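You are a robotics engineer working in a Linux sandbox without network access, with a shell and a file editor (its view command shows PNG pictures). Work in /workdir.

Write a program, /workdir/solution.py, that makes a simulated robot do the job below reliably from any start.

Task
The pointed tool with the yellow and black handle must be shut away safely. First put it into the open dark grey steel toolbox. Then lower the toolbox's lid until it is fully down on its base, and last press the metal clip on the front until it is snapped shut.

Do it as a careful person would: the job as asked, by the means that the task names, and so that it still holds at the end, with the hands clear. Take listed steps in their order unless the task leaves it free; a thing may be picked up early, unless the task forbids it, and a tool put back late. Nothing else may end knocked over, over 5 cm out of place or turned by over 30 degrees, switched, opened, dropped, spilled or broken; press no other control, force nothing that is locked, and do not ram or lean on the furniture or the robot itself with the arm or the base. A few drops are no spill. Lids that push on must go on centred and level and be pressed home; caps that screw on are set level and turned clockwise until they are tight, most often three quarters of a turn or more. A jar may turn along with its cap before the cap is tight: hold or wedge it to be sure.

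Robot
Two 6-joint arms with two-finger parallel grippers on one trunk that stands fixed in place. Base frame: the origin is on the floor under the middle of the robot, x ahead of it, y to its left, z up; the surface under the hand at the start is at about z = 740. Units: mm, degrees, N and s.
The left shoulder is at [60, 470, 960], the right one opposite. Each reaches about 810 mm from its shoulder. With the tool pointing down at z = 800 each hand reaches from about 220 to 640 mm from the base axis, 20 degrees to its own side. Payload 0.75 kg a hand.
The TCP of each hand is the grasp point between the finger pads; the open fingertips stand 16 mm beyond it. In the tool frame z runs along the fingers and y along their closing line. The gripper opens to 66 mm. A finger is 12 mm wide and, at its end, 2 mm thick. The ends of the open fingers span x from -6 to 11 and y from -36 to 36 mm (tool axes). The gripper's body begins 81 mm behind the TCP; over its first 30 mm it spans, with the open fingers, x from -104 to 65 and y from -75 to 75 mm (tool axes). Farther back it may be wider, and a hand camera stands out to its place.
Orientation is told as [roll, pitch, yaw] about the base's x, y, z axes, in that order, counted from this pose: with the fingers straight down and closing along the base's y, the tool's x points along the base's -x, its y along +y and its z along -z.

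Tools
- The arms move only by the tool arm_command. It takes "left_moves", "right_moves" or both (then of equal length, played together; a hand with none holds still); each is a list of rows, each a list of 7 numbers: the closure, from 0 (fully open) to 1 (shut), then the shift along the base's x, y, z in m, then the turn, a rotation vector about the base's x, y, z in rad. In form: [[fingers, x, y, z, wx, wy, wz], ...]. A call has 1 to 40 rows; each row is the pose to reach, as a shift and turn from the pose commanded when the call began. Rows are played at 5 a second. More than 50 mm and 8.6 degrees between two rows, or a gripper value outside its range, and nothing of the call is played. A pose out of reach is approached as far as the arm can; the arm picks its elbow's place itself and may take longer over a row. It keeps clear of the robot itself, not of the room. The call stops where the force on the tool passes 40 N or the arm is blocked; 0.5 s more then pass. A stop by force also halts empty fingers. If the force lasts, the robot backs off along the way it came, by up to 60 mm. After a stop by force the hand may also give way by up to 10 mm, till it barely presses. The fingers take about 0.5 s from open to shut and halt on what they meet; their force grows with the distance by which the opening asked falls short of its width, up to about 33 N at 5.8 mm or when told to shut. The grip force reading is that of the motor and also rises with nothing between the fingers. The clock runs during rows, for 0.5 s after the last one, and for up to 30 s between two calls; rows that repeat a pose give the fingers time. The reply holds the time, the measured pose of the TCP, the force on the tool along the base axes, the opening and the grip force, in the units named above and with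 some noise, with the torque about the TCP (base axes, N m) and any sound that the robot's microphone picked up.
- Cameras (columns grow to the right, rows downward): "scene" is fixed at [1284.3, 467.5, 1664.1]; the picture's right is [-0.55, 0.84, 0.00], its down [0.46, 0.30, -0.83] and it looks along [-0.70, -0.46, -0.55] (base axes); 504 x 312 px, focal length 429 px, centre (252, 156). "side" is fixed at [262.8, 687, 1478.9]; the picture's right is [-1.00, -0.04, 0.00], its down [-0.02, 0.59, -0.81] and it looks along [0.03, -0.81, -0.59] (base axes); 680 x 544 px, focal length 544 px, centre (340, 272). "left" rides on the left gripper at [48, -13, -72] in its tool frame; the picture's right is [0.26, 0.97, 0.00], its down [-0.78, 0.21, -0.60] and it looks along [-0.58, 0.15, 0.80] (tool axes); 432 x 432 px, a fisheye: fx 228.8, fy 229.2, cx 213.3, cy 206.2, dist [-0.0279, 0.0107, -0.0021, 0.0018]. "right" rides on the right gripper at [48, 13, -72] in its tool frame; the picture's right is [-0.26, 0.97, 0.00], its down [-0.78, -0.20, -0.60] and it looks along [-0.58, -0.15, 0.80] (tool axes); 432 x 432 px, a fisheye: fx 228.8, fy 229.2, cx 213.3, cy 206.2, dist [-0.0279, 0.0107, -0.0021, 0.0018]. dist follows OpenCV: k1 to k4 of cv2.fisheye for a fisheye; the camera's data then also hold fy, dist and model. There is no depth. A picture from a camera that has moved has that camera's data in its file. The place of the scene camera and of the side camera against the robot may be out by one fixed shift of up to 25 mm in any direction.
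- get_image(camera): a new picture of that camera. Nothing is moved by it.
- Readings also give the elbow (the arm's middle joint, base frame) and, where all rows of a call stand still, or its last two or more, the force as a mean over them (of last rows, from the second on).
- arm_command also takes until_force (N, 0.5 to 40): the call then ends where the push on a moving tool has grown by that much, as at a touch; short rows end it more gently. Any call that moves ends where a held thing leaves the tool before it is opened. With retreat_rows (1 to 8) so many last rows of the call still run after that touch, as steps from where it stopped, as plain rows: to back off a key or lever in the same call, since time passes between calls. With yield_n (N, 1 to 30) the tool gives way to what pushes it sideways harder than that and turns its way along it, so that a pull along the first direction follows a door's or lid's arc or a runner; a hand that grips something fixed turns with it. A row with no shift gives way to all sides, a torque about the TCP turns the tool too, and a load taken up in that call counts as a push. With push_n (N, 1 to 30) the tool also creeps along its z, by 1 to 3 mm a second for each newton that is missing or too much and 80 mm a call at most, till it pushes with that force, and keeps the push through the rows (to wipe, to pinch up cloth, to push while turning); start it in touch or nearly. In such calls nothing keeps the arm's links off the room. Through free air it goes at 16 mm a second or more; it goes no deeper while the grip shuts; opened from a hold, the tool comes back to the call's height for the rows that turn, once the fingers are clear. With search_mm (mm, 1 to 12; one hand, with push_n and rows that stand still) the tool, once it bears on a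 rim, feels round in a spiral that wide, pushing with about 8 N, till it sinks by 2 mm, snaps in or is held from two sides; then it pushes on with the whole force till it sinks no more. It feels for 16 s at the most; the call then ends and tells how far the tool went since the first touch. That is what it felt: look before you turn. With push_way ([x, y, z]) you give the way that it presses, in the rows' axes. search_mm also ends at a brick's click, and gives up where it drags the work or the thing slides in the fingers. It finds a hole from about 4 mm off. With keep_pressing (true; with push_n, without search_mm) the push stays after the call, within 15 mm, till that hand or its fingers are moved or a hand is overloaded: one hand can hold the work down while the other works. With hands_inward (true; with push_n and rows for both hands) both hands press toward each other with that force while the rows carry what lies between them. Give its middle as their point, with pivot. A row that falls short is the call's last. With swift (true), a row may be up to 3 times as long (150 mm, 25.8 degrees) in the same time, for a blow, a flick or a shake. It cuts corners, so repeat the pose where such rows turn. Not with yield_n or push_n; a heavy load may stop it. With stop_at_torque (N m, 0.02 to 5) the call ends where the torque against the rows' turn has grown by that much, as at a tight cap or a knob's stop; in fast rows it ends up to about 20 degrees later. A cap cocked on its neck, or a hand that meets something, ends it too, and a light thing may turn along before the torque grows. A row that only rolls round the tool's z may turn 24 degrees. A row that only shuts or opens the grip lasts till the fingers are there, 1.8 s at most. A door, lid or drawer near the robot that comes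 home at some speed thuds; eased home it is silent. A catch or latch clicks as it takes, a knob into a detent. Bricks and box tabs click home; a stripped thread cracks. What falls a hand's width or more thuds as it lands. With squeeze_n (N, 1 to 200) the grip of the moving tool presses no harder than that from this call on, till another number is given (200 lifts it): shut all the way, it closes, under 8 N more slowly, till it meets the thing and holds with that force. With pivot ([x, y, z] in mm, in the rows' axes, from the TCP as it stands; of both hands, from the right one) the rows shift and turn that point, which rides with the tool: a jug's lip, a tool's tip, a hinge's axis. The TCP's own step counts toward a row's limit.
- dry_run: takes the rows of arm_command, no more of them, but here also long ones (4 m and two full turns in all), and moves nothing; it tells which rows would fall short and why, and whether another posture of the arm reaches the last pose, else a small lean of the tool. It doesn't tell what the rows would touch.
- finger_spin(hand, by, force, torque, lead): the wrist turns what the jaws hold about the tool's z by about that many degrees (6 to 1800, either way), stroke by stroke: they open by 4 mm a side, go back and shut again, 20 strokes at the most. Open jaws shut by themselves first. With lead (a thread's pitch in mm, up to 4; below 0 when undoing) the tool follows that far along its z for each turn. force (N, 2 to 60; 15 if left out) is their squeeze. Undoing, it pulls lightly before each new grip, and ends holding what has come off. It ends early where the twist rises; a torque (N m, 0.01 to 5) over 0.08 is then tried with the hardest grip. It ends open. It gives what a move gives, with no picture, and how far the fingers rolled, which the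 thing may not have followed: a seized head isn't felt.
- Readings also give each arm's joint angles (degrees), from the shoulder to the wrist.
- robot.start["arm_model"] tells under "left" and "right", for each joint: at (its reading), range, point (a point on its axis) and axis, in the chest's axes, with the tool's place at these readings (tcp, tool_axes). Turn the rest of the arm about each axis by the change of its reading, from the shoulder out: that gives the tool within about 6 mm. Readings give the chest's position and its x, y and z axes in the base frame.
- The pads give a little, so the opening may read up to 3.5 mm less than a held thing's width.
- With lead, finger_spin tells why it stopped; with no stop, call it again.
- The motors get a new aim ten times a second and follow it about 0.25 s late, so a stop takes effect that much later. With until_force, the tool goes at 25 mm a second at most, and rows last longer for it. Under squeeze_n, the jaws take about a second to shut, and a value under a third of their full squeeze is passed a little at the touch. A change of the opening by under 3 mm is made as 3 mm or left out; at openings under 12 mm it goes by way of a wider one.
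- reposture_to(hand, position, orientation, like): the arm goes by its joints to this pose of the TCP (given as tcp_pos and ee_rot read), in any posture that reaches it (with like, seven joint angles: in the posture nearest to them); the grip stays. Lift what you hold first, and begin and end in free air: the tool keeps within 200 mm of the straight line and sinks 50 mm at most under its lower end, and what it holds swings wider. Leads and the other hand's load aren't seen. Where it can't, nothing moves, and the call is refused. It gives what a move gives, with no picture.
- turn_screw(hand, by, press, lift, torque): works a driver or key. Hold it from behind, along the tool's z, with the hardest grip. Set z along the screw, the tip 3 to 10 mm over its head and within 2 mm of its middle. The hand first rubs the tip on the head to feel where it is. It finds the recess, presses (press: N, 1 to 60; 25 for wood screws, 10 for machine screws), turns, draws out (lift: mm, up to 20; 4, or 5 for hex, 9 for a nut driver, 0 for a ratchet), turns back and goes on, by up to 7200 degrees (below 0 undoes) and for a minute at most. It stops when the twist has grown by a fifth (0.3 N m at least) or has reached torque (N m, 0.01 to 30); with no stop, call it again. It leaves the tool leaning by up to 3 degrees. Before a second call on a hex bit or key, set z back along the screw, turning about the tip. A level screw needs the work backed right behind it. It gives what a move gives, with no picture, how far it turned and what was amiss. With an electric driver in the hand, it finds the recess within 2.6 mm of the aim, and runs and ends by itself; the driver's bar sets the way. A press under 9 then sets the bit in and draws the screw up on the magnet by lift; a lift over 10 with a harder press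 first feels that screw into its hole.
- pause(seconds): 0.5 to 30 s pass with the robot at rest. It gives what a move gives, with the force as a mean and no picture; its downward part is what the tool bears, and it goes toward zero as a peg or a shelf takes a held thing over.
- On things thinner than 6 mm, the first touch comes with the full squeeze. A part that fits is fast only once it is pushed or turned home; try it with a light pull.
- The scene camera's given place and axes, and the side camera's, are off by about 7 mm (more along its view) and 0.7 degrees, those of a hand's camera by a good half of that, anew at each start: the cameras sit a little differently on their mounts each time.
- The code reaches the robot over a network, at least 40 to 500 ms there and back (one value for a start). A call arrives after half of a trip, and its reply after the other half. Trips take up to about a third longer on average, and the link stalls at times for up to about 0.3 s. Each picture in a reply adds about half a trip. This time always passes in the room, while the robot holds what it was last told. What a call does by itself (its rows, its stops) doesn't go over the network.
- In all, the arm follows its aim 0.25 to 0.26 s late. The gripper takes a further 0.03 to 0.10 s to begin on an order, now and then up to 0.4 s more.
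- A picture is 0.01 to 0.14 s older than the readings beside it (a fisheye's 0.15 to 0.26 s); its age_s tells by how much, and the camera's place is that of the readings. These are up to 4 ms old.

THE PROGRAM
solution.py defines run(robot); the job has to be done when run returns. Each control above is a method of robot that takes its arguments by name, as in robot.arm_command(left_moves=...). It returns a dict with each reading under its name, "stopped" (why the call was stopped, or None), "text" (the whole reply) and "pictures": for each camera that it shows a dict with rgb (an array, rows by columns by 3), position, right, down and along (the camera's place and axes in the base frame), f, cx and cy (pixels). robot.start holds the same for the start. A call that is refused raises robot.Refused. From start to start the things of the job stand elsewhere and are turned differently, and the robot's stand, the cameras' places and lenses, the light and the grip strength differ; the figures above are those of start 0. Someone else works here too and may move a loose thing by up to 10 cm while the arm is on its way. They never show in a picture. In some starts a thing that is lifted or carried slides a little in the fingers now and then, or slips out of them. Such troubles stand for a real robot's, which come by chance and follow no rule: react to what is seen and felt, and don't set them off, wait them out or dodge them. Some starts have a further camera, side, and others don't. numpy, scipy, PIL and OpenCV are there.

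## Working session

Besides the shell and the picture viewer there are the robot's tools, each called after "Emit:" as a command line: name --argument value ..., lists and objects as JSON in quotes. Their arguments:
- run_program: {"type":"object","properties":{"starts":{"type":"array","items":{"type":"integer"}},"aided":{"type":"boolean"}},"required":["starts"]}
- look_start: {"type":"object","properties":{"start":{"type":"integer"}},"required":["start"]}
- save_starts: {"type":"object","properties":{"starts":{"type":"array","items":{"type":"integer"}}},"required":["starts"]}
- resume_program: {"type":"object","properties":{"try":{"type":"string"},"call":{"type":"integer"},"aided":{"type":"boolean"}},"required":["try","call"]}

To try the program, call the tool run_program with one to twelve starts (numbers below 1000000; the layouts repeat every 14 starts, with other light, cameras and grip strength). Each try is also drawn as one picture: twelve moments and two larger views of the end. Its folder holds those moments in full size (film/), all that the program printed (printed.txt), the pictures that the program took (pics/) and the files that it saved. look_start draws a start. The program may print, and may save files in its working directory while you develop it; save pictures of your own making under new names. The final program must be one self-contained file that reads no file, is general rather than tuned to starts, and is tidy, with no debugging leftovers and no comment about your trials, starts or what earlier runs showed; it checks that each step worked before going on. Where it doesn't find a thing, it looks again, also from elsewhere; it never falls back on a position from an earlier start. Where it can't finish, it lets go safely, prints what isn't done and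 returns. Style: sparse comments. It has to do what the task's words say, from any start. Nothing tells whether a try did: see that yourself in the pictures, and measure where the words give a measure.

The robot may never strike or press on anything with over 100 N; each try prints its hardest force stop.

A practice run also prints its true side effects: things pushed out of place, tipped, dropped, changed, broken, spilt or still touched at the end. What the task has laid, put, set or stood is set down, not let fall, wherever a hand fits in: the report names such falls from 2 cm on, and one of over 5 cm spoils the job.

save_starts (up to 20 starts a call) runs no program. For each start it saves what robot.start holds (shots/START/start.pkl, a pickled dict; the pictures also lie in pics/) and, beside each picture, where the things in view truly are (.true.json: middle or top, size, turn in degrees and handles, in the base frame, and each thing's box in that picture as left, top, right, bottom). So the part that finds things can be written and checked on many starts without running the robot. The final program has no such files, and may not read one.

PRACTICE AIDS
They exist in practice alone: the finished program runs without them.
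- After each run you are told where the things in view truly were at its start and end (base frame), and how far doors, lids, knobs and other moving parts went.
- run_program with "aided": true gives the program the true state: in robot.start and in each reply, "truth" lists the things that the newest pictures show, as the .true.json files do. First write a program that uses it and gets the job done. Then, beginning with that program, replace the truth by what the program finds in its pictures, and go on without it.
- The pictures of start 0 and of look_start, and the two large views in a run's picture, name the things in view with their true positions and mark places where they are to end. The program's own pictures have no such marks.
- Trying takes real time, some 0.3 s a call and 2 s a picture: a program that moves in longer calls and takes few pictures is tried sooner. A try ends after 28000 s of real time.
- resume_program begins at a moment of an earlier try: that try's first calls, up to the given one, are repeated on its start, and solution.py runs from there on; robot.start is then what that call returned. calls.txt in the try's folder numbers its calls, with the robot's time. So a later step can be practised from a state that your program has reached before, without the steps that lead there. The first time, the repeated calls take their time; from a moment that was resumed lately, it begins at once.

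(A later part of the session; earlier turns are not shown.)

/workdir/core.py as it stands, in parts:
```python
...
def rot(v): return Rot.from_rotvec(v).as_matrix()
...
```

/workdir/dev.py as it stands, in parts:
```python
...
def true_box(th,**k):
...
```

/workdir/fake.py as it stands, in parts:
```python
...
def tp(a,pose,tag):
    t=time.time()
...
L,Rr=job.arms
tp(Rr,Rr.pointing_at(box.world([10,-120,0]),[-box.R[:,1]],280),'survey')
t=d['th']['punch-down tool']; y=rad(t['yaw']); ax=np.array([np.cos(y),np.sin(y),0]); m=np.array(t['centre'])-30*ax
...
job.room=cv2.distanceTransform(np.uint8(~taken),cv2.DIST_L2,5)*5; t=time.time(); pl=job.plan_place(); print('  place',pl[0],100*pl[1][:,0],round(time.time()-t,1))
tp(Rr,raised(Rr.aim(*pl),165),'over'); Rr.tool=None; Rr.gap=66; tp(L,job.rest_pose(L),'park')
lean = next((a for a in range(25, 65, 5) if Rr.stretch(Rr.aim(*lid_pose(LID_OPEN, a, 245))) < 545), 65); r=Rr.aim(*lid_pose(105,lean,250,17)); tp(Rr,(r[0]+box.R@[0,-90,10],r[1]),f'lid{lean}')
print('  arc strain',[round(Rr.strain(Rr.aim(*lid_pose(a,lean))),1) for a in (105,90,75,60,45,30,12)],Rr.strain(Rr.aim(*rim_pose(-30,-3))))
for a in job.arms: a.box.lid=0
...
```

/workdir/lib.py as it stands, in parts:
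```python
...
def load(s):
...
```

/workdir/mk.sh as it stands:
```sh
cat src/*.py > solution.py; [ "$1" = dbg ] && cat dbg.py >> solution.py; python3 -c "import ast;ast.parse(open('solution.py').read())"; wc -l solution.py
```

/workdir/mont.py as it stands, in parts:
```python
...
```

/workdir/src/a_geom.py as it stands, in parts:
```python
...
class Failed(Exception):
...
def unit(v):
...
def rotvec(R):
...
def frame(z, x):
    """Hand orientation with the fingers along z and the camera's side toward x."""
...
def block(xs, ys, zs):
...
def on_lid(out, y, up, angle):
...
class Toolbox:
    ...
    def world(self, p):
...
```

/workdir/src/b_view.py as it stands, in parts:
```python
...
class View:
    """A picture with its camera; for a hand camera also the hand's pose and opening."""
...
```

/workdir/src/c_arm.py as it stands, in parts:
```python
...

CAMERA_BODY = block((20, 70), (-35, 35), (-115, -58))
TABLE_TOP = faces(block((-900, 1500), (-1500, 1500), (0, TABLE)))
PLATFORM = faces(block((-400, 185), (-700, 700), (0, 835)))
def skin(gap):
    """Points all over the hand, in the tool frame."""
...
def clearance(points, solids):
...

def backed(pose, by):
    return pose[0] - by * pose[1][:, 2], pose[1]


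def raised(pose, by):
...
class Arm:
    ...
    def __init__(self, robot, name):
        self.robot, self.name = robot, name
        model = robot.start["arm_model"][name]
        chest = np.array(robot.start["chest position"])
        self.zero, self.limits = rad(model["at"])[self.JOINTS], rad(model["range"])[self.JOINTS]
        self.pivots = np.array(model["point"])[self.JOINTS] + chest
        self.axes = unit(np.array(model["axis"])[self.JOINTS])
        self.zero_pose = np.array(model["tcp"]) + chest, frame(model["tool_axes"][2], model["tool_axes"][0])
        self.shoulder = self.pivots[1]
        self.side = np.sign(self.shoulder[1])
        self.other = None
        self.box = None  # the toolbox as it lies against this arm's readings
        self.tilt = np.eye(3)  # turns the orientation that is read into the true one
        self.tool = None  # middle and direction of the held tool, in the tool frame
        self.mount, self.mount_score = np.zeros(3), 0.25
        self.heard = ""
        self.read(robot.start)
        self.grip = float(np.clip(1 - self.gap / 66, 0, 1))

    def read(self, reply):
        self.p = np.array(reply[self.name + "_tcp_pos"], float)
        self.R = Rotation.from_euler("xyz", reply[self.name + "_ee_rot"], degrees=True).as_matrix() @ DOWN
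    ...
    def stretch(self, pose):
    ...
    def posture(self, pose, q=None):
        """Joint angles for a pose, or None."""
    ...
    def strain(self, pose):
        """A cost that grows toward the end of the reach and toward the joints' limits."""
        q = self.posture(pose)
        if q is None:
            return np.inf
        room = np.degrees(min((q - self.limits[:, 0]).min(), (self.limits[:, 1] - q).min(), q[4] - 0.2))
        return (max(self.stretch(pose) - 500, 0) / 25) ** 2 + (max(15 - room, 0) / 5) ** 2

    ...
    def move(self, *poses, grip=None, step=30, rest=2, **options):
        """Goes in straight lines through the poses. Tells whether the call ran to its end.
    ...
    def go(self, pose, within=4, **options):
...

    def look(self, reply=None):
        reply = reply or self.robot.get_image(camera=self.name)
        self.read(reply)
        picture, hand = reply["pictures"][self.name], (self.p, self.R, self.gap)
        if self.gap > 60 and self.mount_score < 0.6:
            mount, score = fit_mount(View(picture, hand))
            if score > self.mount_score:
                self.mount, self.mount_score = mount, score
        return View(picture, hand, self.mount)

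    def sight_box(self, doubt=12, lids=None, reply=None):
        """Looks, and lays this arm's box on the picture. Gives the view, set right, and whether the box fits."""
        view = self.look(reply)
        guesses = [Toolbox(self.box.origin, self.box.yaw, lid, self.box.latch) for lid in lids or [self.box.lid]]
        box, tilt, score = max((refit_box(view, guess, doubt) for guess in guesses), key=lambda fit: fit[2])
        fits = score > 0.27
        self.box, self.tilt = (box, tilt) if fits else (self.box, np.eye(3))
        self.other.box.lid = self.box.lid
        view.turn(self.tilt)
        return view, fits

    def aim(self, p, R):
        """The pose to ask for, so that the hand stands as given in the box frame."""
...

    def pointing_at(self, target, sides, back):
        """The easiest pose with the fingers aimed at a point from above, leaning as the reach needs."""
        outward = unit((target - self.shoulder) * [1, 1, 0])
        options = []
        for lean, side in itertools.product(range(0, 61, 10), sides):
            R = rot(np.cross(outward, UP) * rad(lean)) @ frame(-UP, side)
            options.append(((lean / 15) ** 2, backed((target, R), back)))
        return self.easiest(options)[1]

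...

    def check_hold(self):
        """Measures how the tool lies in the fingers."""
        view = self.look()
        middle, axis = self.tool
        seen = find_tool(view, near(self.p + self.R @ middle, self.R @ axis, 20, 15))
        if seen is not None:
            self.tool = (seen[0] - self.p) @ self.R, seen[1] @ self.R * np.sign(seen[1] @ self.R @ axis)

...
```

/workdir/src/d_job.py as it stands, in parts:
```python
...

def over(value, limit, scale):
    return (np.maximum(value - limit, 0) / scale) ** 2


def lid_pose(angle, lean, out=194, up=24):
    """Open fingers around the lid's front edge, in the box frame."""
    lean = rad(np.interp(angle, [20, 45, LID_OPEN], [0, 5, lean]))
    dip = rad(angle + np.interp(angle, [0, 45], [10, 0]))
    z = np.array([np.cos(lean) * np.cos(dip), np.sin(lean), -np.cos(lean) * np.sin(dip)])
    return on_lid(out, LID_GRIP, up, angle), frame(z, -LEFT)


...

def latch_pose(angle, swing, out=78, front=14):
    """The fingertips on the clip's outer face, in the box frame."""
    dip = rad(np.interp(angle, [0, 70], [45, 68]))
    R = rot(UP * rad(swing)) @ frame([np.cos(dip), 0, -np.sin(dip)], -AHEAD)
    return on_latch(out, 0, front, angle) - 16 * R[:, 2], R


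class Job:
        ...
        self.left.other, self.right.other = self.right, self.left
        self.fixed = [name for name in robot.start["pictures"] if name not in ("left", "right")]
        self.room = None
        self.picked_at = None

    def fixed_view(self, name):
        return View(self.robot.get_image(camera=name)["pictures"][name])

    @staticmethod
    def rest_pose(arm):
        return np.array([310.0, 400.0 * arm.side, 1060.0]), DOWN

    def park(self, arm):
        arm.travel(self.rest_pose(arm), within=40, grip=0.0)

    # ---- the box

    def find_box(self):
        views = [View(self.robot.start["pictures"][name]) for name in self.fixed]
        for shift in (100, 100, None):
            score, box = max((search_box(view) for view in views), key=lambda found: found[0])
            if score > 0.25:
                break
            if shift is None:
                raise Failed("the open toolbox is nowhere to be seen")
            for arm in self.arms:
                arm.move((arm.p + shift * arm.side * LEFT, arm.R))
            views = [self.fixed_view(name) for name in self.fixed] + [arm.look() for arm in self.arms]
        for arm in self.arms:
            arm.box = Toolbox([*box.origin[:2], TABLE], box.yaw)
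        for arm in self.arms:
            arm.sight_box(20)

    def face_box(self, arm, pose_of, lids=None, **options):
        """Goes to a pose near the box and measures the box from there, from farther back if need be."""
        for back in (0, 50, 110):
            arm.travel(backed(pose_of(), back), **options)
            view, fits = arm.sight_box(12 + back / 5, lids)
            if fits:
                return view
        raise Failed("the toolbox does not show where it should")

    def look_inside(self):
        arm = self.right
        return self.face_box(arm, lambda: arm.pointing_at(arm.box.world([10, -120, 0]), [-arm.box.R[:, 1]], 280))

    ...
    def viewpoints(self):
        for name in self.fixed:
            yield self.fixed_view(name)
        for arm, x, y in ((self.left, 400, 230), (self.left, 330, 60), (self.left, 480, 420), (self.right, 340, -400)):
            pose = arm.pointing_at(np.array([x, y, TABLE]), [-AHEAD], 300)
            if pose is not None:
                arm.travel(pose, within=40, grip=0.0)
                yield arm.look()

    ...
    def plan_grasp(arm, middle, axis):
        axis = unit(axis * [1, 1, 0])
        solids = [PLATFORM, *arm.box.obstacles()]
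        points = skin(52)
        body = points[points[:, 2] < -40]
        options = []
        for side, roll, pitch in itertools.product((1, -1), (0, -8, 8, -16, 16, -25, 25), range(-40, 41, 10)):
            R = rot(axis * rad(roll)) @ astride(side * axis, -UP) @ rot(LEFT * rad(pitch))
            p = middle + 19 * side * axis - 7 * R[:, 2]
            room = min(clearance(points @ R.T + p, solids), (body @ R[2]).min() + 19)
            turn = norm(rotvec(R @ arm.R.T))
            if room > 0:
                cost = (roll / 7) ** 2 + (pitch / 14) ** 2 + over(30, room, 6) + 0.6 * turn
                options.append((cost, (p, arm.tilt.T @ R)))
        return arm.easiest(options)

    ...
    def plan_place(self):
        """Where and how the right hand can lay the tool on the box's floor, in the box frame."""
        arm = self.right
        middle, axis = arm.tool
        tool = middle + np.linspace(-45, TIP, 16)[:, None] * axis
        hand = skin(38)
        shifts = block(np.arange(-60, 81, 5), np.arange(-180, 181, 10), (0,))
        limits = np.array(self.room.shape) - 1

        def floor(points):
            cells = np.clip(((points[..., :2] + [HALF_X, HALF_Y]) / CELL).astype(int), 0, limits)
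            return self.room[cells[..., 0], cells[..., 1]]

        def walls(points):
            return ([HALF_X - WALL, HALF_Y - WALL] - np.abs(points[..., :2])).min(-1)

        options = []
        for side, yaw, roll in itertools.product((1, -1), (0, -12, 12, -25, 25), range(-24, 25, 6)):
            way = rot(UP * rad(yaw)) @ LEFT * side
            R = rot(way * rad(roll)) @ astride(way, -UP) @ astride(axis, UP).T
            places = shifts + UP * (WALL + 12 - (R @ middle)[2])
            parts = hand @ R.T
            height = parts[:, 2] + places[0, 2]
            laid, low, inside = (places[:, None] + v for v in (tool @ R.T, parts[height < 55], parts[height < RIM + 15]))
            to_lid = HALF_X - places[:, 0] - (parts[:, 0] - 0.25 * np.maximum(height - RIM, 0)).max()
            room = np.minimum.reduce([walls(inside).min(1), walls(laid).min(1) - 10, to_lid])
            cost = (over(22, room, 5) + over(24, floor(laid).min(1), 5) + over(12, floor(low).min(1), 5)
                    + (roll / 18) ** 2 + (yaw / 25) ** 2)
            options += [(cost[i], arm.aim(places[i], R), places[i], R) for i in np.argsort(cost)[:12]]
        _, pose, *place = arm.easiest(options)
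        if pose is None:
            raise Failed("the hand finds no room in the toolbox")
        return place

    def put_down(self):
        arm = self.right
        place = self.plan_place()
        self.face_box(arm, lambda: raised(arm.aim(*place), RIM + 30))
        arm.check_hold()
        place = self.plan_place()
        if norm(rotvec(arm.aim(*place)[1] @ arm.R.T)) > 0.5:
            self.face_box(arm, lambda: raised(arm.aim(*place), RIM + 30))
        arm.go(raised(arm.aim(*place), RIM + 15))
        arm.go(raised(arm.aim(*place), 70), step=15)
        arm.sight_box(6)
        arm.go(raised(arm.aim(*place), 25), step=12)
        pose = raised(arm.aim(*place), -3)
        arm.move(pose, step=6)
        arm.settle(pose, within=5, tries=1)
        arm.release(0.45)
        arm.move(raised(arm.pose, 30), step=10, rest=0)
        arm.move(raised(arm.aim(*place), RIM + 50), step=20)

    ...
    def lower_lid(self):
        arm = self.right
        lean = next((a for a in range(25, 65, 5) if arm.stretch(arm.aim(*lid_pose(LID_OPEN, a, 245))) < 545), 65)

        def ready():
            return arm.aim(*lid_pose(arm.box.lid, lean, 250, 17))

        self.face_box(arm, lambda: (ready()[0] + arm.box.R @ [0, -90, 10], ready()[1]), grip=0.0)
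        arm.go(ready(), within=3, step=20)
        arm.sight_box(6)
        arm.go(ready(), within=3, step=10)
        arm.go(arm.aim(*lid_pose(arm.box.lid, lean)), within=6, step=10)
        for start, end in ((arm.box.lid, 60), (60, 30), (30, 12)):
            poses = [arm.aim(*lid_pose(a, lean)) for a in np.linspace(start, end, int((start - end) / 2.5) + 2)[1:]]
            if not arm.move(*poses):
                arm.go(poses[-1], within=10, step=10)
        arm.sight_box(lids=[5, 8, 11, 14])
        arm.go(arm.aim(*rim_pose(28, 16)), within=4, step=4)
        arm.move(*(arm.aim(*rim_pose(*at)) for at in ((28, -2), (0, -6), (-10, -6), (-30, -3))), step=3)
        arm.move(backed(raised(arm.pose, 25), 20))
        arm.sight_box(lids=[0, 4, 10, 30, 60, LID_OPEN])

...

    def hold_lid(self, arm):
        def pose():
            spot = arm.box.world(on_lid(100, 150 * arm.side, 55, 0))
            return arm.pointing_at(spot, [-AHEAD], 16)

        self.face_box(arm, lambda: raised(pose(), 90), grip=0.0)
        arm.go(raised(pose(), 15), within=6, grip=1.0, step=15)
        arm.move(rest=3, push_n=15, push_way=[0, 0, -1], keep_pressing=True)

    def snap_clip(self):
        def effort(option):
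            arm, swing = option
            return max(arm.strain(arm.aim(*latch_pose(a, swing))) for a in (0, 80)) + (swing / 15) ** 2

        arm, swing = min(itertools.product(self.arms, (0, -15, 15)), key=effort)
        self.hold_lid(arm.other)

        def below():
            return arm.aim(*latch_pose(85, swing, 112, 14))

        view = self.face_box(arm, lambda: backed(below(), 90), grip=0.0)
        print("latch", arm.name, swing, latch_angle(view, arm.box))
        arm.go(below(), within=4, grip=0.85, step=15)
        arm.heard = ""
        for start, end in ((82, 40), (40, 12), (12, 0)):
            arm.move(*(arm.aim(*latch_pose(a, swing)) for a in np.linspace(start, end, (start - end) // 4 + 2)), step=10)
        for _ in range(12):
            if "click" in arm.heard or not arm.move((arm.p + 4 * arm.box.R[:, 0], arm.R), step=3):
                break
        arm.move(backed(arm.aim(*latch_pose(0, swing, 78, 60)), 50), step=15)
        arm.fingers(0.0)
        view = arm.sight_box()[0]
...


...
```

```bash
cd /workdir && cat > t10.py <<'EOF'
from dev import *
for s in (4,13,12,10,0):
    d=load(s)
    class R: start=d
    job=Job(R); a=job.right; a.box=true_box(d['th'])
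    print(s)
    for lean in (25,35,45,55,65,75):
        p=a.aim(*lid_pose(105,lean)); r=a.aim(*lid_pose(105,lean,250,17)); b=backed(p,70)
        print('  ',lean,[round(a.stretch(x)) for x in (p,r,b,(r[0]+a.box.R@[-90,-30,10],r[1]))],[None if a.posture(x) is None else np.degrees(a.posture(x)).round() for x in (p,r)])
EOF
python3 t10.py; cut -c1-200 runs/005_start13/printed.txt
```

```text
4
   25 [649, 681, 686, 606] [None, None]
   35 [633, 664, 665, 589] [None, None]
   45 [616, 646, 643, 570] [None, None]
   55 [597, 626, 619, 549] [array([ -2.,  49.,  31.,  57., 100., -66.]), None]
   65 [579, 606, 595, 528] [array([ -3.,  43.,  47.,  66.,  93., -75.]), None]
   75 [561, 586, 572, 506] [array([ -5.,  42.,  55.,  75.,  90., -82.]), array([ -5.,  44.,  41.,  76.,  93., -70.])]
13
   25 [582, 616, 618, 545] [array([  4.,  35.,  44.,  29., 104., -59.]), None]
   35 [561, 595, 591, 523] [array([  1.,  30.,  56.,  38.,  95., -63.]), array([  0.,  36.,  34.,  40., 107., -54.])]
   45 [540, 573, 563, 499] [array([ -2.,  26.,  65.,  47.,  88., -70.]), array([ -2.,  29.,  50.,  47.,  97., -61.])]
   55 [518, 549, 535, 474] [array([ -5.,  24.,  74.,  57.,  83., -77.]), array([ -5.,  25.,  62.,  56.,  89., -68.])]
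   65 [496, 526, 506, 449] [array([ -6.,  23.,  81.,  67.,  80., -85.]), array([ -7.,  23.,  71.,  66.,  84., -75.])]
   75 [476, 503, 479, 424] [array([ -8.,  23.,  88.,  79.,  79., -93.]), array([ -8.,  21.,  79.,  77.,  81., -83.])]
12
   25 [568, 602, 599, 534] [array([ -3.,  30.,  52.,  29.,  96., -51.]), array([ -4.,  38.,  26.,  31., 111., -43.])]
   35 [543, 577, 567, 507] [array([ -6.,  25.,  64.,  37.,  86., -57.]), array([ -6.,  28.,  47.,  37.,  97., -50.])]
   45 [517, 551, 534, 480] [array([ -9.,  21.,  74.,  47.,  78., -65.]), array([ -9.,  23.,  61.,  46.,  86., -56.])]
   55 [492, 524, 500, 451] [array([-11.,  18.,  83.,  58.,  72., -74.]), array([-11.,  19.,  72.,  56.,  79., -65.])]
   65 [467, 497, 467, 422] [array([-12.,  17.,  90.,  70.,  69., -84.]), array([-13.,  16.,  81.,  67.,  73., -74.])]
   75 [444, 472, 436, 394] [array([-13.,  17.,  97.,  83.,  68., -95.]), array([-14.,  15.,  89.,  79.,  70., -84.])]
10
   25 [571, 605, 597, 542] [array([  8.,  31.,  50.,  28.,  91., -41.]), None]
   35 [543, 576, 560, 512] [array([  6.,  25.,  64.,  36.,  79., -48.]), array([  5.,  28.,  47.,  35.,  90., -40.])]
   45 [514, 546, 521, 480] [array([  4.,  20.,  75.,  46.,  69., -56.]), array([  3.,  21.,  62.,  43.,  77., -48.])]
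   55 [485, 517, 483, 449] [array([  2.,  17.,  85.,  58.,  61., -67.]), array([  2.,  17.,  74.,  54.,  68., -58.])]
   65 [458, 488, 445, 417] [array([  1.,  15.,  93.,  73.,  56., -81.]), array([  0.,  14.,  84.,  67.,  61., -69.])]
   75 [433, 461, 411, 388] [array([  0.,  15., 100.,  89.,  56., -95.]), array([ -0.,  13.,  92.,  82.,  57., -83.])]
0
   25 [524, 561, 559, 496] [array([ -4.,  18.,  71.,  29.,  90., -55.]), array([ -4.,  21.,  56.,  29., 101., -50.])]
   35 [499, 536, 527, 470] [array([ -7.,  14.,  80.,  38.,  82., -61.]), array([ -7.,  16.,  67.,  37.,  91., -55.])]
   45 [474, 509, 494, 442] [array([-10.,  11.,  88.,  48.,  76., -69.]), array([-10.,  12.,  77.,  46.,  83., -61.])]
   55 [448, 482, 460, 413] [array([-12.,   9.,  96.,  59.,  71., -78.]), array([-13.,   9.,  86.,  56.,  77., -69.])]
   65 [422, 455, 426, 383] [array([-14.,   8., 103.,  71.,  69., -89.]), array([-14.,   7.,  94.,  68.,  73., -78.])]
   75 [399, 429, 394, 354] [array([-15.,   9., 109.,  84.,  70., -99.]), array([-16.,   6., 101.,  80.,  71., -88.])]
ik [ 15. -15.  98.   0.  97.  14.] 0.0
{'stopped': None, 'text': "right hand would fall short: row 3 (row 3: the arm would meet the robot's body; short by 49.0 mm and 0.0 degrees; no clear posture reaches the last pose from here)", 'right 
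140 right hand would fall short: row 2 (row 2: the arm would meet the robot's body; short by 69.0 mm and 0.0 degrees; no clear posture reaches the last pose from here)
180 right hand would fall short: row 2 (row 2: the arm would meet the robot's body; short by 69.0 mm and 0.0 degrees; no clear posture reaches the last pose from here)
200 right hand would fall short: row 2 (row 2: the arm would meet the robot's body; short by 14.0 mm and 0.0 degrees; no clear posture reaches the last pose from here; it does with the tool turned by 
220 every row is in reach
right 0 30 right hand would fall short: row 2, 3, 4 (row 2: the arm would meet the robot's body; short by 48.0 mm and 0.0 degrees; another po
right 0 45 right hand would fall short: row 2, 3 (row 2: the arm would meet the robot's body; short by 37.0 mm and 0.0 degrees; another postu
right 0 60 right hand would fall short: row 2 (row 2: the arm would meet the robot's body; short by 34.0 mm and 0.0 degrees; another posture 
right 30 30 right hand would fall short: row 2, 3, 4 (row 2: the arm would meet the robot's body; short by 48.0 mm and 0.0 degrees; another po
right 30 45 right hand would fall short: row 2, 3 (row 2: the arm would meet the robot's body; short by 34.0 mm and 0.0 degrees; another postu
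right 30 60 right hand would fall short: row 2 (row 2: the arm would meet the robot's body; short by 31.0 mm and 0.0 degrees; another posture 
right 60 30 right hand would fall short: row 2, 3, 4 (row 2: the arm would meet the robot's body; short by 48.0 mm and 0.0 degrees; another po
right 60 45 right hand would fall short: row 2, 3 (row 2: the arm would meet the robot's body; short by 45.0 mm and 0.0 degrees; another postu
right 60 60 right hand would fall short: row 2, 3 (row 2: the arm would meet the robot's body; short by 46.0 mm and 0.0 degrees; another postu
ik [ 15. -15.  98.   0.  97.  15.] 0.0
left 0 30 left hand would fall short: row 2, 3, 4 (row 2: the arm would meet the robot's body; short by 48.0 mm and 0.0 degrees; another pos
left 0 45 left hand would fall short: row 2, 3 (row 2: the arm would meet the robot's body; short by 36.0 mm and 0.0 degrees; another postur
left 0 60 left hand would fall short: row 2 (row 2: the arm would meet the robot's body; short by 34.0 mm and 0.0 degrees; another posture o
left -30 30 left hand would fall short: row 2, 3, 4 (row 2: the arm would meet the robot's body; short by 48.0 mm and 0.0 degrees; another pos
left -30 45 left hand would fall short: row 2, 3 (row 2: the arm would meet the robot's body; short by 46.0 mm and 0.0 degrees; another postur
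left -30 60 left hand would fall short: row 2, 3 (row 2: the arm would meet the robot's body; short by 49.0 mm and 0.0 degrees; another postur
left -60 30 left hand would fall short: row 1, 2, 3, 4, 5 (row 1: the arm can't take that pose from this posture; short by 43.0 mm and 8.0 deg
left -60 45 left hand would fall short: row 2, 3 (row 2: the arm would meet the robot's body; short by 49.0 mm and 0.0 degrees; another postur
left -60 60 left hand would fall short: row 2, 3 (row 2: the arm would meet the robot's body; short by 50.0 mm and 0.0 degrees; another postur
```

```bash
cd /workdir && python3 - <<'EOF'
s=open('src/c_arm.py').read()
i=s.index('    def pointing_at'); j=s.index('    def check_hold')
s=s[:i]+'''    def pointing_at(self, target, side, back, rise=0):
        """Cost and pose for aiming the fingers at a point from above, leaning as the reach needs."""
        outward = unit((target - self.shoulder) * [1, 1, 0])
        options = []
        for lean in range(0, 61, 10):
            pose = backed((target, rot(np.cross(outward, UP) * rad(lean)) @ frame(-UP, side)), back)
            options.append(((lean / 15) ** 2, [pose, raised(pose, rise)], pose))
        return self.easiest(options)

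    def easiest(self, options):
        """Of options (cost, poses, choice), the least sum of cost and strain, and its choice."""
        best = np.inf, None
        for cost, poses, choice in sorted(options, key=lambda option: option[0]):
            if cost + over(max(map(self.stretch, poses)), 500, 25) < best[0]:
                cost += max(map(self.strain, poses))
                if cost < best[0]:
                    best = cost, choice
        return best

'''+s[j:]
s=s.replace("return (max(self.stretch(pose) - 500, 0) / 25) ** 2 + (max(15 - room, 0) / 5) ** 2","return over(self.stretch(pose), 500, 25) + over(15, room, 5)")
s=s.replace('''def backed(pose, by):''','''def over(value, limit, scale):
    return (np.maximum(value - limit, 0) / scale) ** 2


def backed(pose, by):''')
s=s.replace("block((20, 70), (-35, 35), (-115, -58))","block((20, 66), (-35, 35), (-112, -58))")
open('src/c_arm.py','w').write(s)

s=open('src/d_job.py').read()
s=s.replace('''def over(value, limit, scale):
    return (np.maximum(value - limit, 0) / scale) ** 2


''','')
s=s.replace("arm.pointing_at(arm.box.world([10, -120, 0]), [-arm.box.R[:, 1]], 280))","arm.pointing_at(arm.box.world([10, -120, 0]), -arm.box.R[:, 1], 280)[1])")
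s=s.replace("arm.pointing_at(np.array([x, y, TABLE]), [-AHEAD], 300)","arm.pointing_at(np.array([x, y, TABLE]), -AHEAD, 300)[1]")
s=s.replace('''                options.append((cost, (p, arm.tilt.T @ R)))''','''                pose = p, arm.tilt.T @ R
                options.append((cost, [pose, backed(pose, 130)], pose))''')
s=s.replace('''        hand = skin(38)
''','''        hand = skin(38)
        now = arm.box.R.T @ arm.tilt @ arm.R
''')
s=s.replace('''            cost = (over(22, room, 5) + over(24, floor(laid).min(1), 5) + over(12, floor(low).min(1), 5)
                    + (roll / 18) ** 2 + (yaw / 25) ** 2)
            options += [(cost[i], arm.aim(places[i], R), places[i], R) for i in np.argsort(cost)[:12]]
        _, pose, *place = arm.easiest(options)
        if pose is None:
            raise Failed("the hand finds no room in the toolbox")
        return place
''','''            cost = (over(22, room, 5) + over(24, floor(laid).min(1), 5) + over(12, floor(low).min(1), 5)
                    + (roll / 18) ** 2 + (yaw / 25) ** 2 + 1.5 * (1 - now[:, 0] @ R[:, 0]))
            reach = norm(arm.box.world(places - 200 * R[:, 2]) - arm.shoulder, axis=1)
            for i in np.argsort(cost + over(reach, 500, 25))[:6]:
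                pose = arm.aim(places[i], R)
                if room[i] > 0:
                    options.append((cost[i], [pose, clear_of_rim(pose)], (places[i], R)))
        place = arm.easiest(options)[1]
        if place is None:
            raise Failed("the hand finds no room in the toolbox")
        return place
''')
s=s.replace("range(-24, 25, 6)","range(-24, 25, 8)").replace("(0, -12, 12, -25, 25)","(0, -15, 15)")
s=s.replace("raised(arm.aim(*place), RIM + 30)","clear_of_rim(arm.aim(*place))")
s=s.replace("        arm.go(raised(arm.aim(*place), RIM + 15))\n        arm.go(raised(arm.aim(*place), 70), step=15)","        arm.go(clear_of_rim(arm.aim(*place)))\n        arm.go(raised(arm.aim(*place), 75), step=15)")
s=s.replace("        arm.move(raised(arm.aim(*place), RIM + 50), step=20)","        arm.move(raised(arm.aim(*place), 85), clear_of_rim(arm.aim(*place)), step=20)")
s=s.replace('''def lid_pose(''','''def clear_of_rim(pose):
    return backed(raised(pose, 80), 85)


def lid_pose(''')
i=s.index('        lean = next('); j=s.index('        arm.go(ready(), within=3, step=20)')
s=s[:i]+'''
        def ready(lean):
            return backed(arm.aim(*lid_pose(arm.box.lid, lean, 204, 20)), 65)

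        lean = arm.easiest([((a / 35) ** 2, [ready(a)], a) for a in range(25, 81, 5)])[1]
        if lean is None:
            raise Failed("the lid is out of reach")
        self.face_box(arm, lambda: (ready(lean)[0] + arm.box.R @ [-70, -25, 15], ready(lean)[1]), grip=0.0)
'''+s[j:].replace('ready()','ready(lean)')
s=s.replace('''def latch_pose(angle, swing, out=78, front=14):
    """The fingertips on the clip's outer face, in the box frame."""
    dip = rad(np.interp(angle, [0, 70], [45, 68]))
''','''def latch_pose(angle, stance, out=78, front=14):
    """The fingertips on the clip's outer face, in the box frame."""
    swing, steep = stance
    dip = rad(np.interp(angle, [0, 70], [45, steep]))
''')
i=s.index('    def hold_lid'); j=s.index('        view = self.face_box(arm, lambda: backed(below()')
s=s[:i]+'''    @staticmethod
    def plan_hold(arm):
        return arm.pointing_at(arm.box.world(on_lid(125, 165 * arm.side, 55, 0)), -AHEAD, 16, 40)

    @staticmethod
    def plan_clip(arm):
        options = []
        for stance in itertools.product((0, -15, 15, -30, 30), (64, 70, 76)):
            p, R = arm.aim(*latch_pose(85, stance, 110))
            room = clearance(skin(10) @ R.T + p, [PLATFORM])
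            cost = (stance[0] / 15) ** 2 + ((stance[1] - 64) / 8) ** 2 + over(25, room, 6)
            options.append((cost, [(p, R), arm.aim(*latch_pose(0, stance))], stance))
        return arm.easiest(options)

    def hold_lid(self, arm):
        self.face_box(arm, lambda: backed(raised(self.plan_hold(arm)[1], 40), 50), grip=0.0)
        arm.go(raised(self.plan_hold(arm)[1], 15), within=6, grip=1.0, step=15)
        arm.move(rest=3, push_n=15, push_way=[0, 0, -1], keep_pressing=True)

    def snap_clip(self):
        arm = min(self.arms, key=lambda a: self.plan_clip(a)[0] + 0.5 * self.plan_hold(a.other)[0])
        swing = self.plan_clip(arm)[1]
        self.hold_lid(arm.other)

        def below():
            return arm.aim(*latch_pose(85, swing, 110))

'''+s[j:]
open('src/d_job.py','w').write(s)
s=open('fake.py').read()
s=s.replace("[-box.R[:,1]],280)","-box.R[:,1],280)[1]").replace("raised(Rr.aim(*pl),165)","clear_of_rim(Rr.aim(*pl))")
i=s.index('lean = next'); j=s.index("print('  arc strain")
s=s[:i]+'''ready=lambda l:backed(Rr.aim(*lid_pose(105,l,204,20)),65)
lean=Rr.easiest([((a / 35) ** 2, [ready(a)], a) for a in range(25, 81, 5)])[1]; r=ready(lean); tp(Rr,(r[0]+box.R@[-70,-25,15],r[1]),f'lid{lean}')
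print('  arc st',round(Rr.stretch(r)),[round(Rr.stretch(Rr.aim(*lid_pose(a,lean)))) for a in (105,90,75,60,45,30,12)])
'''+s[j:s.index('eff=')]+'''arm = min(job.arms, key=lambda a: job.plan_clip(a)[0] + 0.5 * job.plan_hold(a.other)[0]); sw=job.plan_clip(arm)[1]; o=arm.other
h=job.plan_hold(o)[1]; tp(o,backed(raised(h,40),50),'hold'); o.p=h[0]; o.q=o.posture(o.pose); print('  hold st',o.stretch(o.pose))
b=arm.aim(*latch_pose(85,sw,110,14)); tp(arm,backed(b,90),f'latch{sw}'); print('  latch st',[round(arm.stretch(arm.aim(*latch_pose(a,sw)))) for a in (80,40,0)],'platform',clearance(skin(10)@b[1].T+b[0],[PLATFORM]))
'''
open('fake.py','w').write(s)
EOF
for s in 0 2 4 6 10 12 13; do echo $s; python3 fake.py $s 2>&1 | grep -v -E 'survey|lift|meet|take|park|arc strain'; done
```

```text
0
  grasp cost 0.5121099267758614 inf
  hover l p[405. 182. 889.] z[   0.    0. -100.] st468 q[40. 24. 90.  0. 66. -9.] 0.0s
  place [ 30.  -60.   20.8] [-25.9  96.6  -0. ] 1.8
  over r p[ 451. -198.  923.] z[ 27.   7. -96.] st473 q[ 41.  21.  89. -16.  63. 157.] 0.0s
  lid40 r p[ 431. -423. 1131.] z[-20.  64. -74.] st466 q[-14.  -4.  91.  42.  89. -63.] 0.1s
  arc st 514 [487, 455, 420, 388, 367, 348, 340]
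  hold r p[ 372. -264. 1037.] z[   0.    0. -100.] st465 q[33.  3. 91.  0. 86. 33.] 0.0s
  hold st 418.1661918390227
  latch(0, 76) l p[245. -54. 898.] z[ 24.  -0. -97.] st534 q[ 74.  36.  68. -10.  65.  42.] 0.0s
  latch st [562, 543, 536] platform 16.47544456380365
2
  grasp cost 2.32141114383424 inf
  hover l p[369. 163. 881.] z[ 27.  21. -94.] st403 q[ 52.  15. 108. -21.  46.  63.] 0.0s
  place [ 40.  -70.   20.6] [25.9 96.6  0. ] 1.7
  over r p[ 417. -165.  918.] z[ 39. -11. -91.] st504 q[  50.   29.   79.  -24.   80. -159.] 0.1s
  lid25 r p[ 386. -382. 1140.] z[-23.  42. -88.] st470 q[ -1.  -9.  90.  29.  94. -45.] 0.1s
  arc st 509 [471, 444, 418, 397, 386, 382, 387]
  hold r p[ 330. -228. 1037.] z[   0.    0. -100.] st456 q[42.  1. 94.  0. 86. 42.] 0.0s
  hold st 408.13345329671233
  latch(15, 76) l p[218. -13. 898.] z[ 23.   6. -97.] st494 q[ 76.  28.  82. -12.  61.  56.] 0.0s
  latch st [519, 508, 510] platform 14.142784173785685
4
  grasp cost 4.603328037672669 inf
  hover l p[405. 244. 886.] z[ 12. -19. -98.] st395 q[ 30.  12. 110.  10.  48.  -3.] 0.0s
  place [ 30.  -70.   20.8] [  0. 100.  -0.] 1.7
  over r p[ 455. -175.  923.] z[ 28.  -0. -96.] st480 q[ 42.  23.  86. -14.  61. 144.] 0.0s
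  lid80 r p[ 532. -400. 1094.] z[ -4.  98. -17.] st502 q[-16.  26.  79.  78.  98. -91.] 0.2s
  arc st 561 [553, 523, 471, 407, 348, 286, 235]
  hold l p[ 434.   85. 1028.] z[ 39. -31. -87.] st499 q[46. 16. 80.  0. 54. 46.] 0.0s
  hold st 488.24193583129215
  latch(0, 76) r p[ 206. -141.  898.] z[ 24.  -0. -97.] st374 q[ 74.   7. 115. -16.  57.  89.] 0.0s
  latch st [365, 364, 360] platform 12.577719051612036
6
  grasp cost 0.1352538117809445 inf
  hover l p[390. 267. 889.] z[   0.    0. -100.] st408 q[ 32.  13. 107.   0.  60.  19.] 0.0s
  place [ 30.  -80.   20.8] [-25.9  96.6  -0. ] 1.8
  over r p[ 440. -115.  923.] z[ 27.   7. -96.] st521 q[ 49.  31.  73. -16.  71. 163.] 0.1s
  lid40 r p[ 431. -323. 1131.] z[-20.  64. -74.] st459 q[  3.  -5.  93.  40.  78. -50.] 0.1s
  arc st 504 [485, 468, 452, 442, 440, 435, 436]
  hold r p[ 372. -164. 1037.] z[   0.    0. -100.] st518 q[44. 15. 74.  0. 91. 44.] 0.0s
  hold st 475.5656235274137
  latch(0, 76) l p[245.  46. 898.] z[ 24.  -0. -97.] st442 q[ 70.  19.  97. -10.  53.  40.] 0.0s
  latch st [469, 450, 443] platform 16.47544456380365
10
  grasp cost 1.99498669073553 inf
  hover l p[459. 278. 887.] z[ 17.   4. -98.] st427 q[ 26.  17. 102.  -1.  51.   6.] 0.0s
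  place [  55.  -150.    20.6] [  -0. -100.    0.] 1.8
  over r p[ 464. -175.  918.] z[ 41.   0. -91.] st501 q[ 45.  29.  80. -25.  69.  -1.] 0.1s
  lid50 r p[ 475. -329. 1123.] z[-17.  77. -62.] st456 q[ -0.  -1.  94.  50.  71. -59.] 0.2s
  arc st 506 [499, 485, 471, 462, 462, 452, 450]
  hold r p[ 413. -171. 1036.] z[  4.  17. -98.] st508 q[40. 14. 77.  0. 79. 40.] 0.0s
  hold st 473.85100781982595
  latch(0, 64) l p[278.  58. 891.] z[ 44.   0. -90.] st405 q[ 68.  16. 107. -23.  37.  49.] 0.0s
  latch st [452, 449, 463] platform 30.82396724823235
12
  grasp cost 0.7273759088364703 inf
  hover l p[457. 164. 889.] z[   0.    0. -100.] st518 q[38. 33. 74.  0. 73. 60.] 0.0s
  place [ 30.  -80.   20.8] [-25.9  96.6  -0. ] 1.8
  over r p[ 490. -215.  923.] z[ 27.   7. -96.] st492 q[ 36.  25.  83. -15.  64. 151.] 0.0s
  lid55 r p[ 472. -431. 1119.] z[-15.  82. -55.] st450 q[-18.   0.  95.  57.  81. -73.] 0.2s
  arc st 504 [492, 467, 437, 410, 393, 369, 357]
  hold r p[ 422. -264. 1037.] z[   0.    0. -100.] st500 q[30. 11. 80.  0. 89. 30.] 0.0s
  hold st 456.7705452380484
  latch(-15, 64) l p[286. -33. 891.] z[ 42. -11. -90.] st481 q[ 69.  28.  86. -12.  41.  26.] 0.0s
  latch st [533, 527, 537] platform 34.61982854213352
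13
  grasp cost 5.437842028323625 inf
  hover l p[405. 301. 871.] z[ 28. -41. -87.] st336 q[ 13.   9. 124.  43.  40. -93.] 0.0s
  place [ 30.  -70.   20.8] [ -0. 100.  -0.] 1.8
  over r p[ 431. -171.  923.] z[ 28.   0. -96.] st474 q[ 45.  22.  88. -16.  63. 159.] 0.0s
  lid65 r p[ 468. -403. 1109.] z[-11.  91. -41.] st453 q[-17.   7.  95.  65.  90. -86.] 0.2s
  arc st 509 [496, 466, 425, 380, 346, 305, 278]
  hold l p[ 454.   84. 1028.] z[ 45. -22. -87.] st512 q[44. 19. 76.  0. 55. 44.] 0.0s
  hold st 502.0369430114854
  latch(0, 76) r p[193. -89. 898.] z[ 24.  -0. -97.] st426 q[ 78.  16. 102. -16.  65. 103.] 0.0s
  latch st [406, 412, 410] platform 2.5576042999121
```

```bash
cd /workdir && python3 - <<'EOF'
s=open('src/c_arm.py').read()
s=s.replace("def pointing_at(self, target, side, back, rise=0):","def pointing_at(self, target, back, rise=0, side=None):")
s=s.replace('''        options = []
        for lean in range(0, 61, 10):
            pose = backed((target, rot(np.cross(outward, UP) * rad(lean)) @ frame(-UP, side)), back)
''','''        upright = frame(-UP, -outward if side is None else side)
        options = []
        for lean in range(0, 61, 10):
            pose = backed((target, rot(np.cross(outward, UP) * rad(lean)) @ upright), back)
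''')
s=s.replace("over(15, room, 5)","over(25, room, 8)")
open('src/c_arm.py','w').write(s)
s=open('src/d_job.py').read()
s=s.replace("arm.box.world([10, -120, 0]), -arm.box.R[:, 1], 280)","arm.box.world([10, -120, 0]), 280, 0, -arm.box.R[:, 1])")
s=s.replace("TABLE]), -AHEAD, 300)","TABLE]), 300)").replace("on_lid(125, 165 * arm.side, 55, 0)), -AHEAD, 16, 40)","on_lid(140, 165 * arm.side, 55, 0)), 16, 40)")
s=s.replace("0.5 * self.plan_hold","0.15 * self.plan_hold")
s=s.replace('''        tool = middle + np.linspace(-45, TIP, 16)[:, None] * axis
''','''        lengths = np.linspace(-45, TIP, 16)
        tool, radii = middle + lengths[:, None] * axis, np.where(lengths < 50, HANDLE_RADIUS, 3)
''')
s=s.replace("walls(laid).min(1) - 10","(walls(laid) - radii).min(1)").replace("over(24, floor(laid).min(1), 5)","over(12, (floor(laid) - radii).min(1), 5)").replace("1.5 * (1 - now","2.5 * (1 - now")
open('src/d_job.py','w').write(s)
s=open('fake.py').read()
s=s.replace("-box.R[:,1],280)","280,0,-box.R[:,1])").replace("0.5 * job","0.15 * job")
open('fake.py','w').write(s)
EOF
for s in 0 1 2 4 6 10 12 13; do echo $s; python3 fake.py $s 2>&1 | grep -v -E 'survey|lift|meet|take|park|arc|grasp|hover|lid'; done; sh mk.sh dbg
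```

```text
0
  place [  55.  -150.    20.6] [   0. -100.    0.] 1.7
  over r p[ 414. -275.  918.] z[ 41.   0. -91.] st401 q[ 40.  10. 108. -28.  58.  -1.] 0.1s
  hold l p[ 518.   44. 1022.] z[ 64.  -9. -77.] st541 q[43. 29. 65.  0. 46. -0.] 0.0s
  hold st 546.2382186231663
  latch(0, 76) r p[245. -54. 898.] z[ 24.  -0. -97.] st486 q[ 72.  27.  85. -14.  73. 111.] 0.0s
  latch st [457, 468, 468] platform 16.47544456380365
1
  place [  30.  -110.    20.8] [   0. -100.    0.] 1.6
  over r p[ 425. -234.  923.] z[ 28.   0. -96.] st445 q[ 40.  16.  97. -17.  64.  -8.] 0.0s
  hold l p[ 518.   44. 1022.] z[ 64.  -9. -77.] st541 q[43. 29. 65.  0. 46. -0.] 0.0s
  hold st 546.1013727211562
  latch(0, 76) r p[245. -54. 898.] z[ 24.  -0. -97.] st486 q[ 72.  27.  85. -14.  73. 111.] 0.0s
  latch st [457, 468, 468] platform 16.47544456380365
2
  place [ 40.  -80.   20.6] [25.9 96.6  0. ] 1.6
  over r p[ 410. -173.  918.] z[ 39. -11. -91.] st495 q[  50.   27.   82.  -24.   78. -158.] 0.1s
  hold r p[ 318. -218. 1037.] z[   0.    0. -100.] st455 q[44.  0. 94. -0. 86. -0.] 0.0s
  hold st 406.5453411569186
  latch(15, 76) l p[218. -13. 898.] z[ 23.   6. -97.] st494 q[ 76.  28.  82. -12.  61.  56.] 0.0s
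  latch st [519, 508, 510] platform 14.142784173785685
4
  place [ 30.  -70.   20.8] [  0. 100.  -0.] 1.6
  over r p[ 455. -175.  923.] z[ 28.  -0. -96.] st480 q[ 42.  23.  86. -14.  61. 144.] 0.0s
  hold l p[ 427.   79. 1033.] z[ 26. -22. -94.] st535 q[47. 22. 67. -0. 71. -0.] 0.0s
  hold st 514.7585549918506
  latch(0, 76) r p[ 206. -141.  898.] z[ 24.  -0. -97.] st374 q[ 74.   7. 115. -16.  57.  89.] 0.0s
  latch st [365, 364, 360] platform 12.577719051612036
6
  place [  55.  -150.    20.6] [   0. -100.    0.] 1.9
  over r p[ 414. -175.  918.] z[ 41.   0. -91.] st468 q[ 50.  22.  90. -26.  68.   5.] 0.2s
  hold r p[ 360. -155. 1037.] z[   0.    0. -100.] st516 q[46. 15. 75.  0. 90. -0.] 0.0s
  hold st 473.2776762830875
  latch(15, 76) l p[242.  40. 898.] z[ 23.   6. -97.] st455 q[ 72.  21.  94. -13.  57.  58.] 0.0s
  latch st [478, 467, 469] platform 16.47544456380365
10
  place [  55.  -150.    20.6] [  -0. -100.    0.] 1.7
  over r p[ 464. -175.  918.] z[ 41.   0. -91.] st501 q[ 45.  29.  80. -25.  69.  -1.] 0.1s
  hold r p[ 401. -163. 1036.] z[  4.  17. -98.] st505 q[42. 13. 78. -0. 79. -0.] 0.0s
  hold st 470.53865517353364
  latch(15, 64) l p[272.  47. 891.] z[ 42.  11. -90.] st428 q[ 72.  19. 101. -28.  46.  69.] 0.0s
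  latch st [467, 468, 487] platform 27.154289248651992
12
  place [ 30.  -60.   20.8] [-25.9  96.6  -0. ] 1.8
  over r p[ 501. -198.  923.] z[ 27.   7. -96.] st510 q[ 37.  29.  77. -15.  66. 152.] 0.0s
  hold l p[ 560.   48. 1013.] z[ 76.  -7. -64.] st533 q[40. 31. 68. -0. 31.  0.] 0.0s
  hold st 550.7495291386854
  latch(0, 64) r p[278. -42. 891.] z[ 44.   0. -90.] st512 q[ 73.  34.  76. -25.  79. 115.] 0.0s
  latch st [484, 489, 487] platform 30.82396724823235
13
  place [ 20. -80.  21.] [ -0. 100.   0.] 1.8
  over r p[ 429. -181.  925.] z[ 14.  -0. -99.] st482 q[ 41.  22.  86.  -7.  68. 152.] 0.1s
  hold l p[ 440.   89. 1028.] z[ 45. -23. -87.] st500 q[45. 16. 80. -0. 54. -0.] 0.0s
  hold st 489.3361924560236
  latch(0, 76) r p[193. -89. 898.] z[ 24.  -0. -97.] st426 q[ 78.  16. 102. -16.  65. 103.] 0.0s
  latch st [406, 412, 410] platform 2.5576042999121
1148 solution.py
```

Emit:
run_program --starts '[0]'

```text
start 0: the program ran to its end; ended at 8 s after 1 calls; force stops 0; side effects: none; picture: runs/007_start0/film.png
truly, at the start (base frame, mm): punch-down tool middle [398.0, 190.0, 752.0], turned 131.0 degrees; steel toolbox middle [483.0, -140.0, 807.0], turned -125.0 degrees; steel toolbox lid middle [613.0, -231.0, 970.0], turned to 105.0 degrees (shut 0.0, open 105.0); toolbox latch middle [319.0, -105.0, 809.0], turned to 70.0 degrees (shut 0.0, open 70.0); wire nut middle [354.0, -262.0, 755.0], turned -119.0 degrees; wire nut middle [373.0, -234.0, 755.0], turned -124.0 degrees; pull grip box middle [426.0, -192.0, 764.0], turned -127.0 degrees; screwdriver middle [390.0, -144.0, 756.0], turned -126.0 degrees; wall plate middle [506.0, -132.0, 747.0], turned -123.0 degrees
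truly, at the end (base frame, mm): punch-down tool middle [398.0, 190.0, 752.0], turned 131.0 degrees; steel toolbox middle [483.0, -140.0, 807.0], turned -125.0 degrees; steel toolbox lid middle [613.0, -231.0, 970.0], turned to 105.0 degrees (shut 0.0, open 105.0); toolbox latch middle [319.0, -105.0, 809.0], turned to 70.0 degrees (shut 0.0, open 70.0); wire nut middle [354.0, -262.0, 755.0], turned -119.0 degrees; wire nut middle [373.0, -234.0, 755.0], turned -124.0 degrees; pull grip box middle [426.0, -192.0, 764.0], turned -127.0 degrees; screwdriver middle [390.0, -144.0, 756.0], turned -126.0 degrees; wall plate middle [506.0, -132.0, 747.0], turned -123.0 degrees; outlet box middle [542.0, -56.0, 778.0], turned -125.0 degrees
truly, parts that move: steel toolbox lid turns from 0 (shut) to 105 (open) degrees: 105 at the start, 105 to 105 on the way, 105 at the end; toolbox latch turns from 0 (shut) to 70 (open) degrees: 70 at the start, 70 to 70 on the way, 70 at the end
elf.read(reply)
    ~~~~~~~~~^^^^^^^
  File "solution.py", line 1111, in g
    r = f(*a, **k); after(r, *a, **k); return r
  File "solution.py", line 524, in read
    self.p = np.array(reply[self.name + "_tcp_pos"], float)
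                      ~~~~~^^^^^^^^^^^^^^^^^^^^^^^^
KeyError: 'left_tcp_pos'
```

```bash
cd /workdir && python3 - <<'EOF'
s=open('src/c_arm.py').read()
i=s.index('    def look('); j=s.index("        if self.gap > 60 and")
s=s[:i]+'''    def look(self):
        picture = self.robot.get_image(camera=self.name)["pictures"][self.name]
        view = View(picture)
        self.R = rot(rotvec(view.axes.T @ self.camera[1]))
        self.p = view.eye - self.R @ self.camera[0]
        hand = self.p, self.R, self.gap
'''+s[j:]
s=s.replace("lids=None, reply=None","lids=None").replace("self.look(reply)","self.look()")
s=s.replace('''        self.grip = float(np.clip(1 - self.gap / 66, 0, 1))
''','''        self.grip = float(np.clip(1 - self.gap / 66, 0, 1))
        view = View(robot.start["pictures"][name])
        self.camera = (view.eye - self.p) @ self.R, view.axes @ self.R
''')
open('src/c_arm.py','w').write(s)
EOF
python3 -c "
from dev import *
print({k:v for k,v in load(0)['pictures']['left'].items() if k!='rgb'})"; sh mk.sh dbg
```

```text
{'position': array([ 238.5,   39.6, 1197.7]), 'right': array([-0.3,  1. ,  0. ]), 'down': array([0.8, 0.2, 0.6]), 'along': array([ 0.6,  0.2, -0.8]), 'f': 228.8, 'cx': 213.3, 'cy': 206.2, 'fy': 229.2, 'dist': array([-0.,  0., -0.,  0.]), 'model': 'fisheye', 'age_s': 0.254}
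1152 solution.py
```

Emit:
run_program --starts '[0]'

```text
start 0: the program ran to its end; ended at 298 s after 183 calls; force stops 12, the hardest at 45 N; side effects: none; picture: runs/008_start0/film.png
truly, at the start (base frame, mm): punch-down tool middle [398.0, 190.0, 752.0], turned 131.0 degrees; steel toolbox middle [483.0, -140.0, 807.0], turned -125.0 degrees; steel toolbox lid middle [613.0, -231.0, 970.0], turned to 105.0 degrees (shut 0.0, open 105.0); toolbox latch middle [319.0, -105.0, 809.0], turned to 70.0 degrees (shut 0.0, open 70.0); wire nut middle [354.0, -262.0, 755.0], turned -119.0 degrees; wire nut middle [373.0, -234.0, 755.0], turned -124.0 degrees; pull grip box middle [426.0, -192.0, 764.0], turned -127.0 degrees; screwdriver middle [390.0, -144.0, 756.0], turned -126.0 degrees; wall plate middle [506.0, -132.0, 747.0], turned -123.0 degrees
truly, at the end (base frame, mm): punch-down tool middle [497.0, -255.0, 756.0], turned 57.0 degrees; steel toolbox middle [501.0, -161.0, 807.0], turned -119.0 degrees; steel toolbox lid middle [501.0, -161.0, 904.0], turned to -0.0 degrees (shut 0.0, open 105.0); toolbox latch middle [368.0, -161.0, 846.0], turned to 0.0 degrees (shut 0.0, open 70.0); pull grip box middle [451.0, -216.0, 764.0], turned -122.0 degrees; outlet box middle [551.0, -72.0, 778.0], turned -119.0 degrees; keystone jack middle [567.0, -501.0, 755.0], turned -107.0 degrees; keystone jack middle [618.0, -472.0, 755.0], turned -108.0 degrees; keystone jack middle [571.0, -537.0, 755.0], turned -114.0 degrees
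truly, parts that move: steel toolbox lid turns from 0 (shut) to 105 (open) degrees: 105 at the start, -0 to 105 on the way, -0 at the end; toolbox latch turns from 0 (shut) to 70 (open) degrees: 70 at the start, -0 to 70 on the way, 0 at the end; insert press power switch turns from -24 (shut) to 24 (open) degrees: -24 at the start, -24 to -24 on the way, -24 at the end; white lead first plug latch tab turns from 0 (shut) to 7 (open) degrees: -0 at the start, -0 to -0 on the way, -0 at the end; green lead first plug latch tab turns from 0 (shut) to 7 (open) degrees: -0 at the start, -0 to -0 on the way, -0 at the end; insert press handle slides from 0 (shut) to 62 (open) mm: -0 at the start, -0 to -0 on the way, -0 at the end; cell tester test button slides from 0 (shut) to 3 (open) mm: -0 at the start, -0 to -0 on the way, -0 at the end
latch left (0, 76) 70.0
latch heard: click 58.0
```

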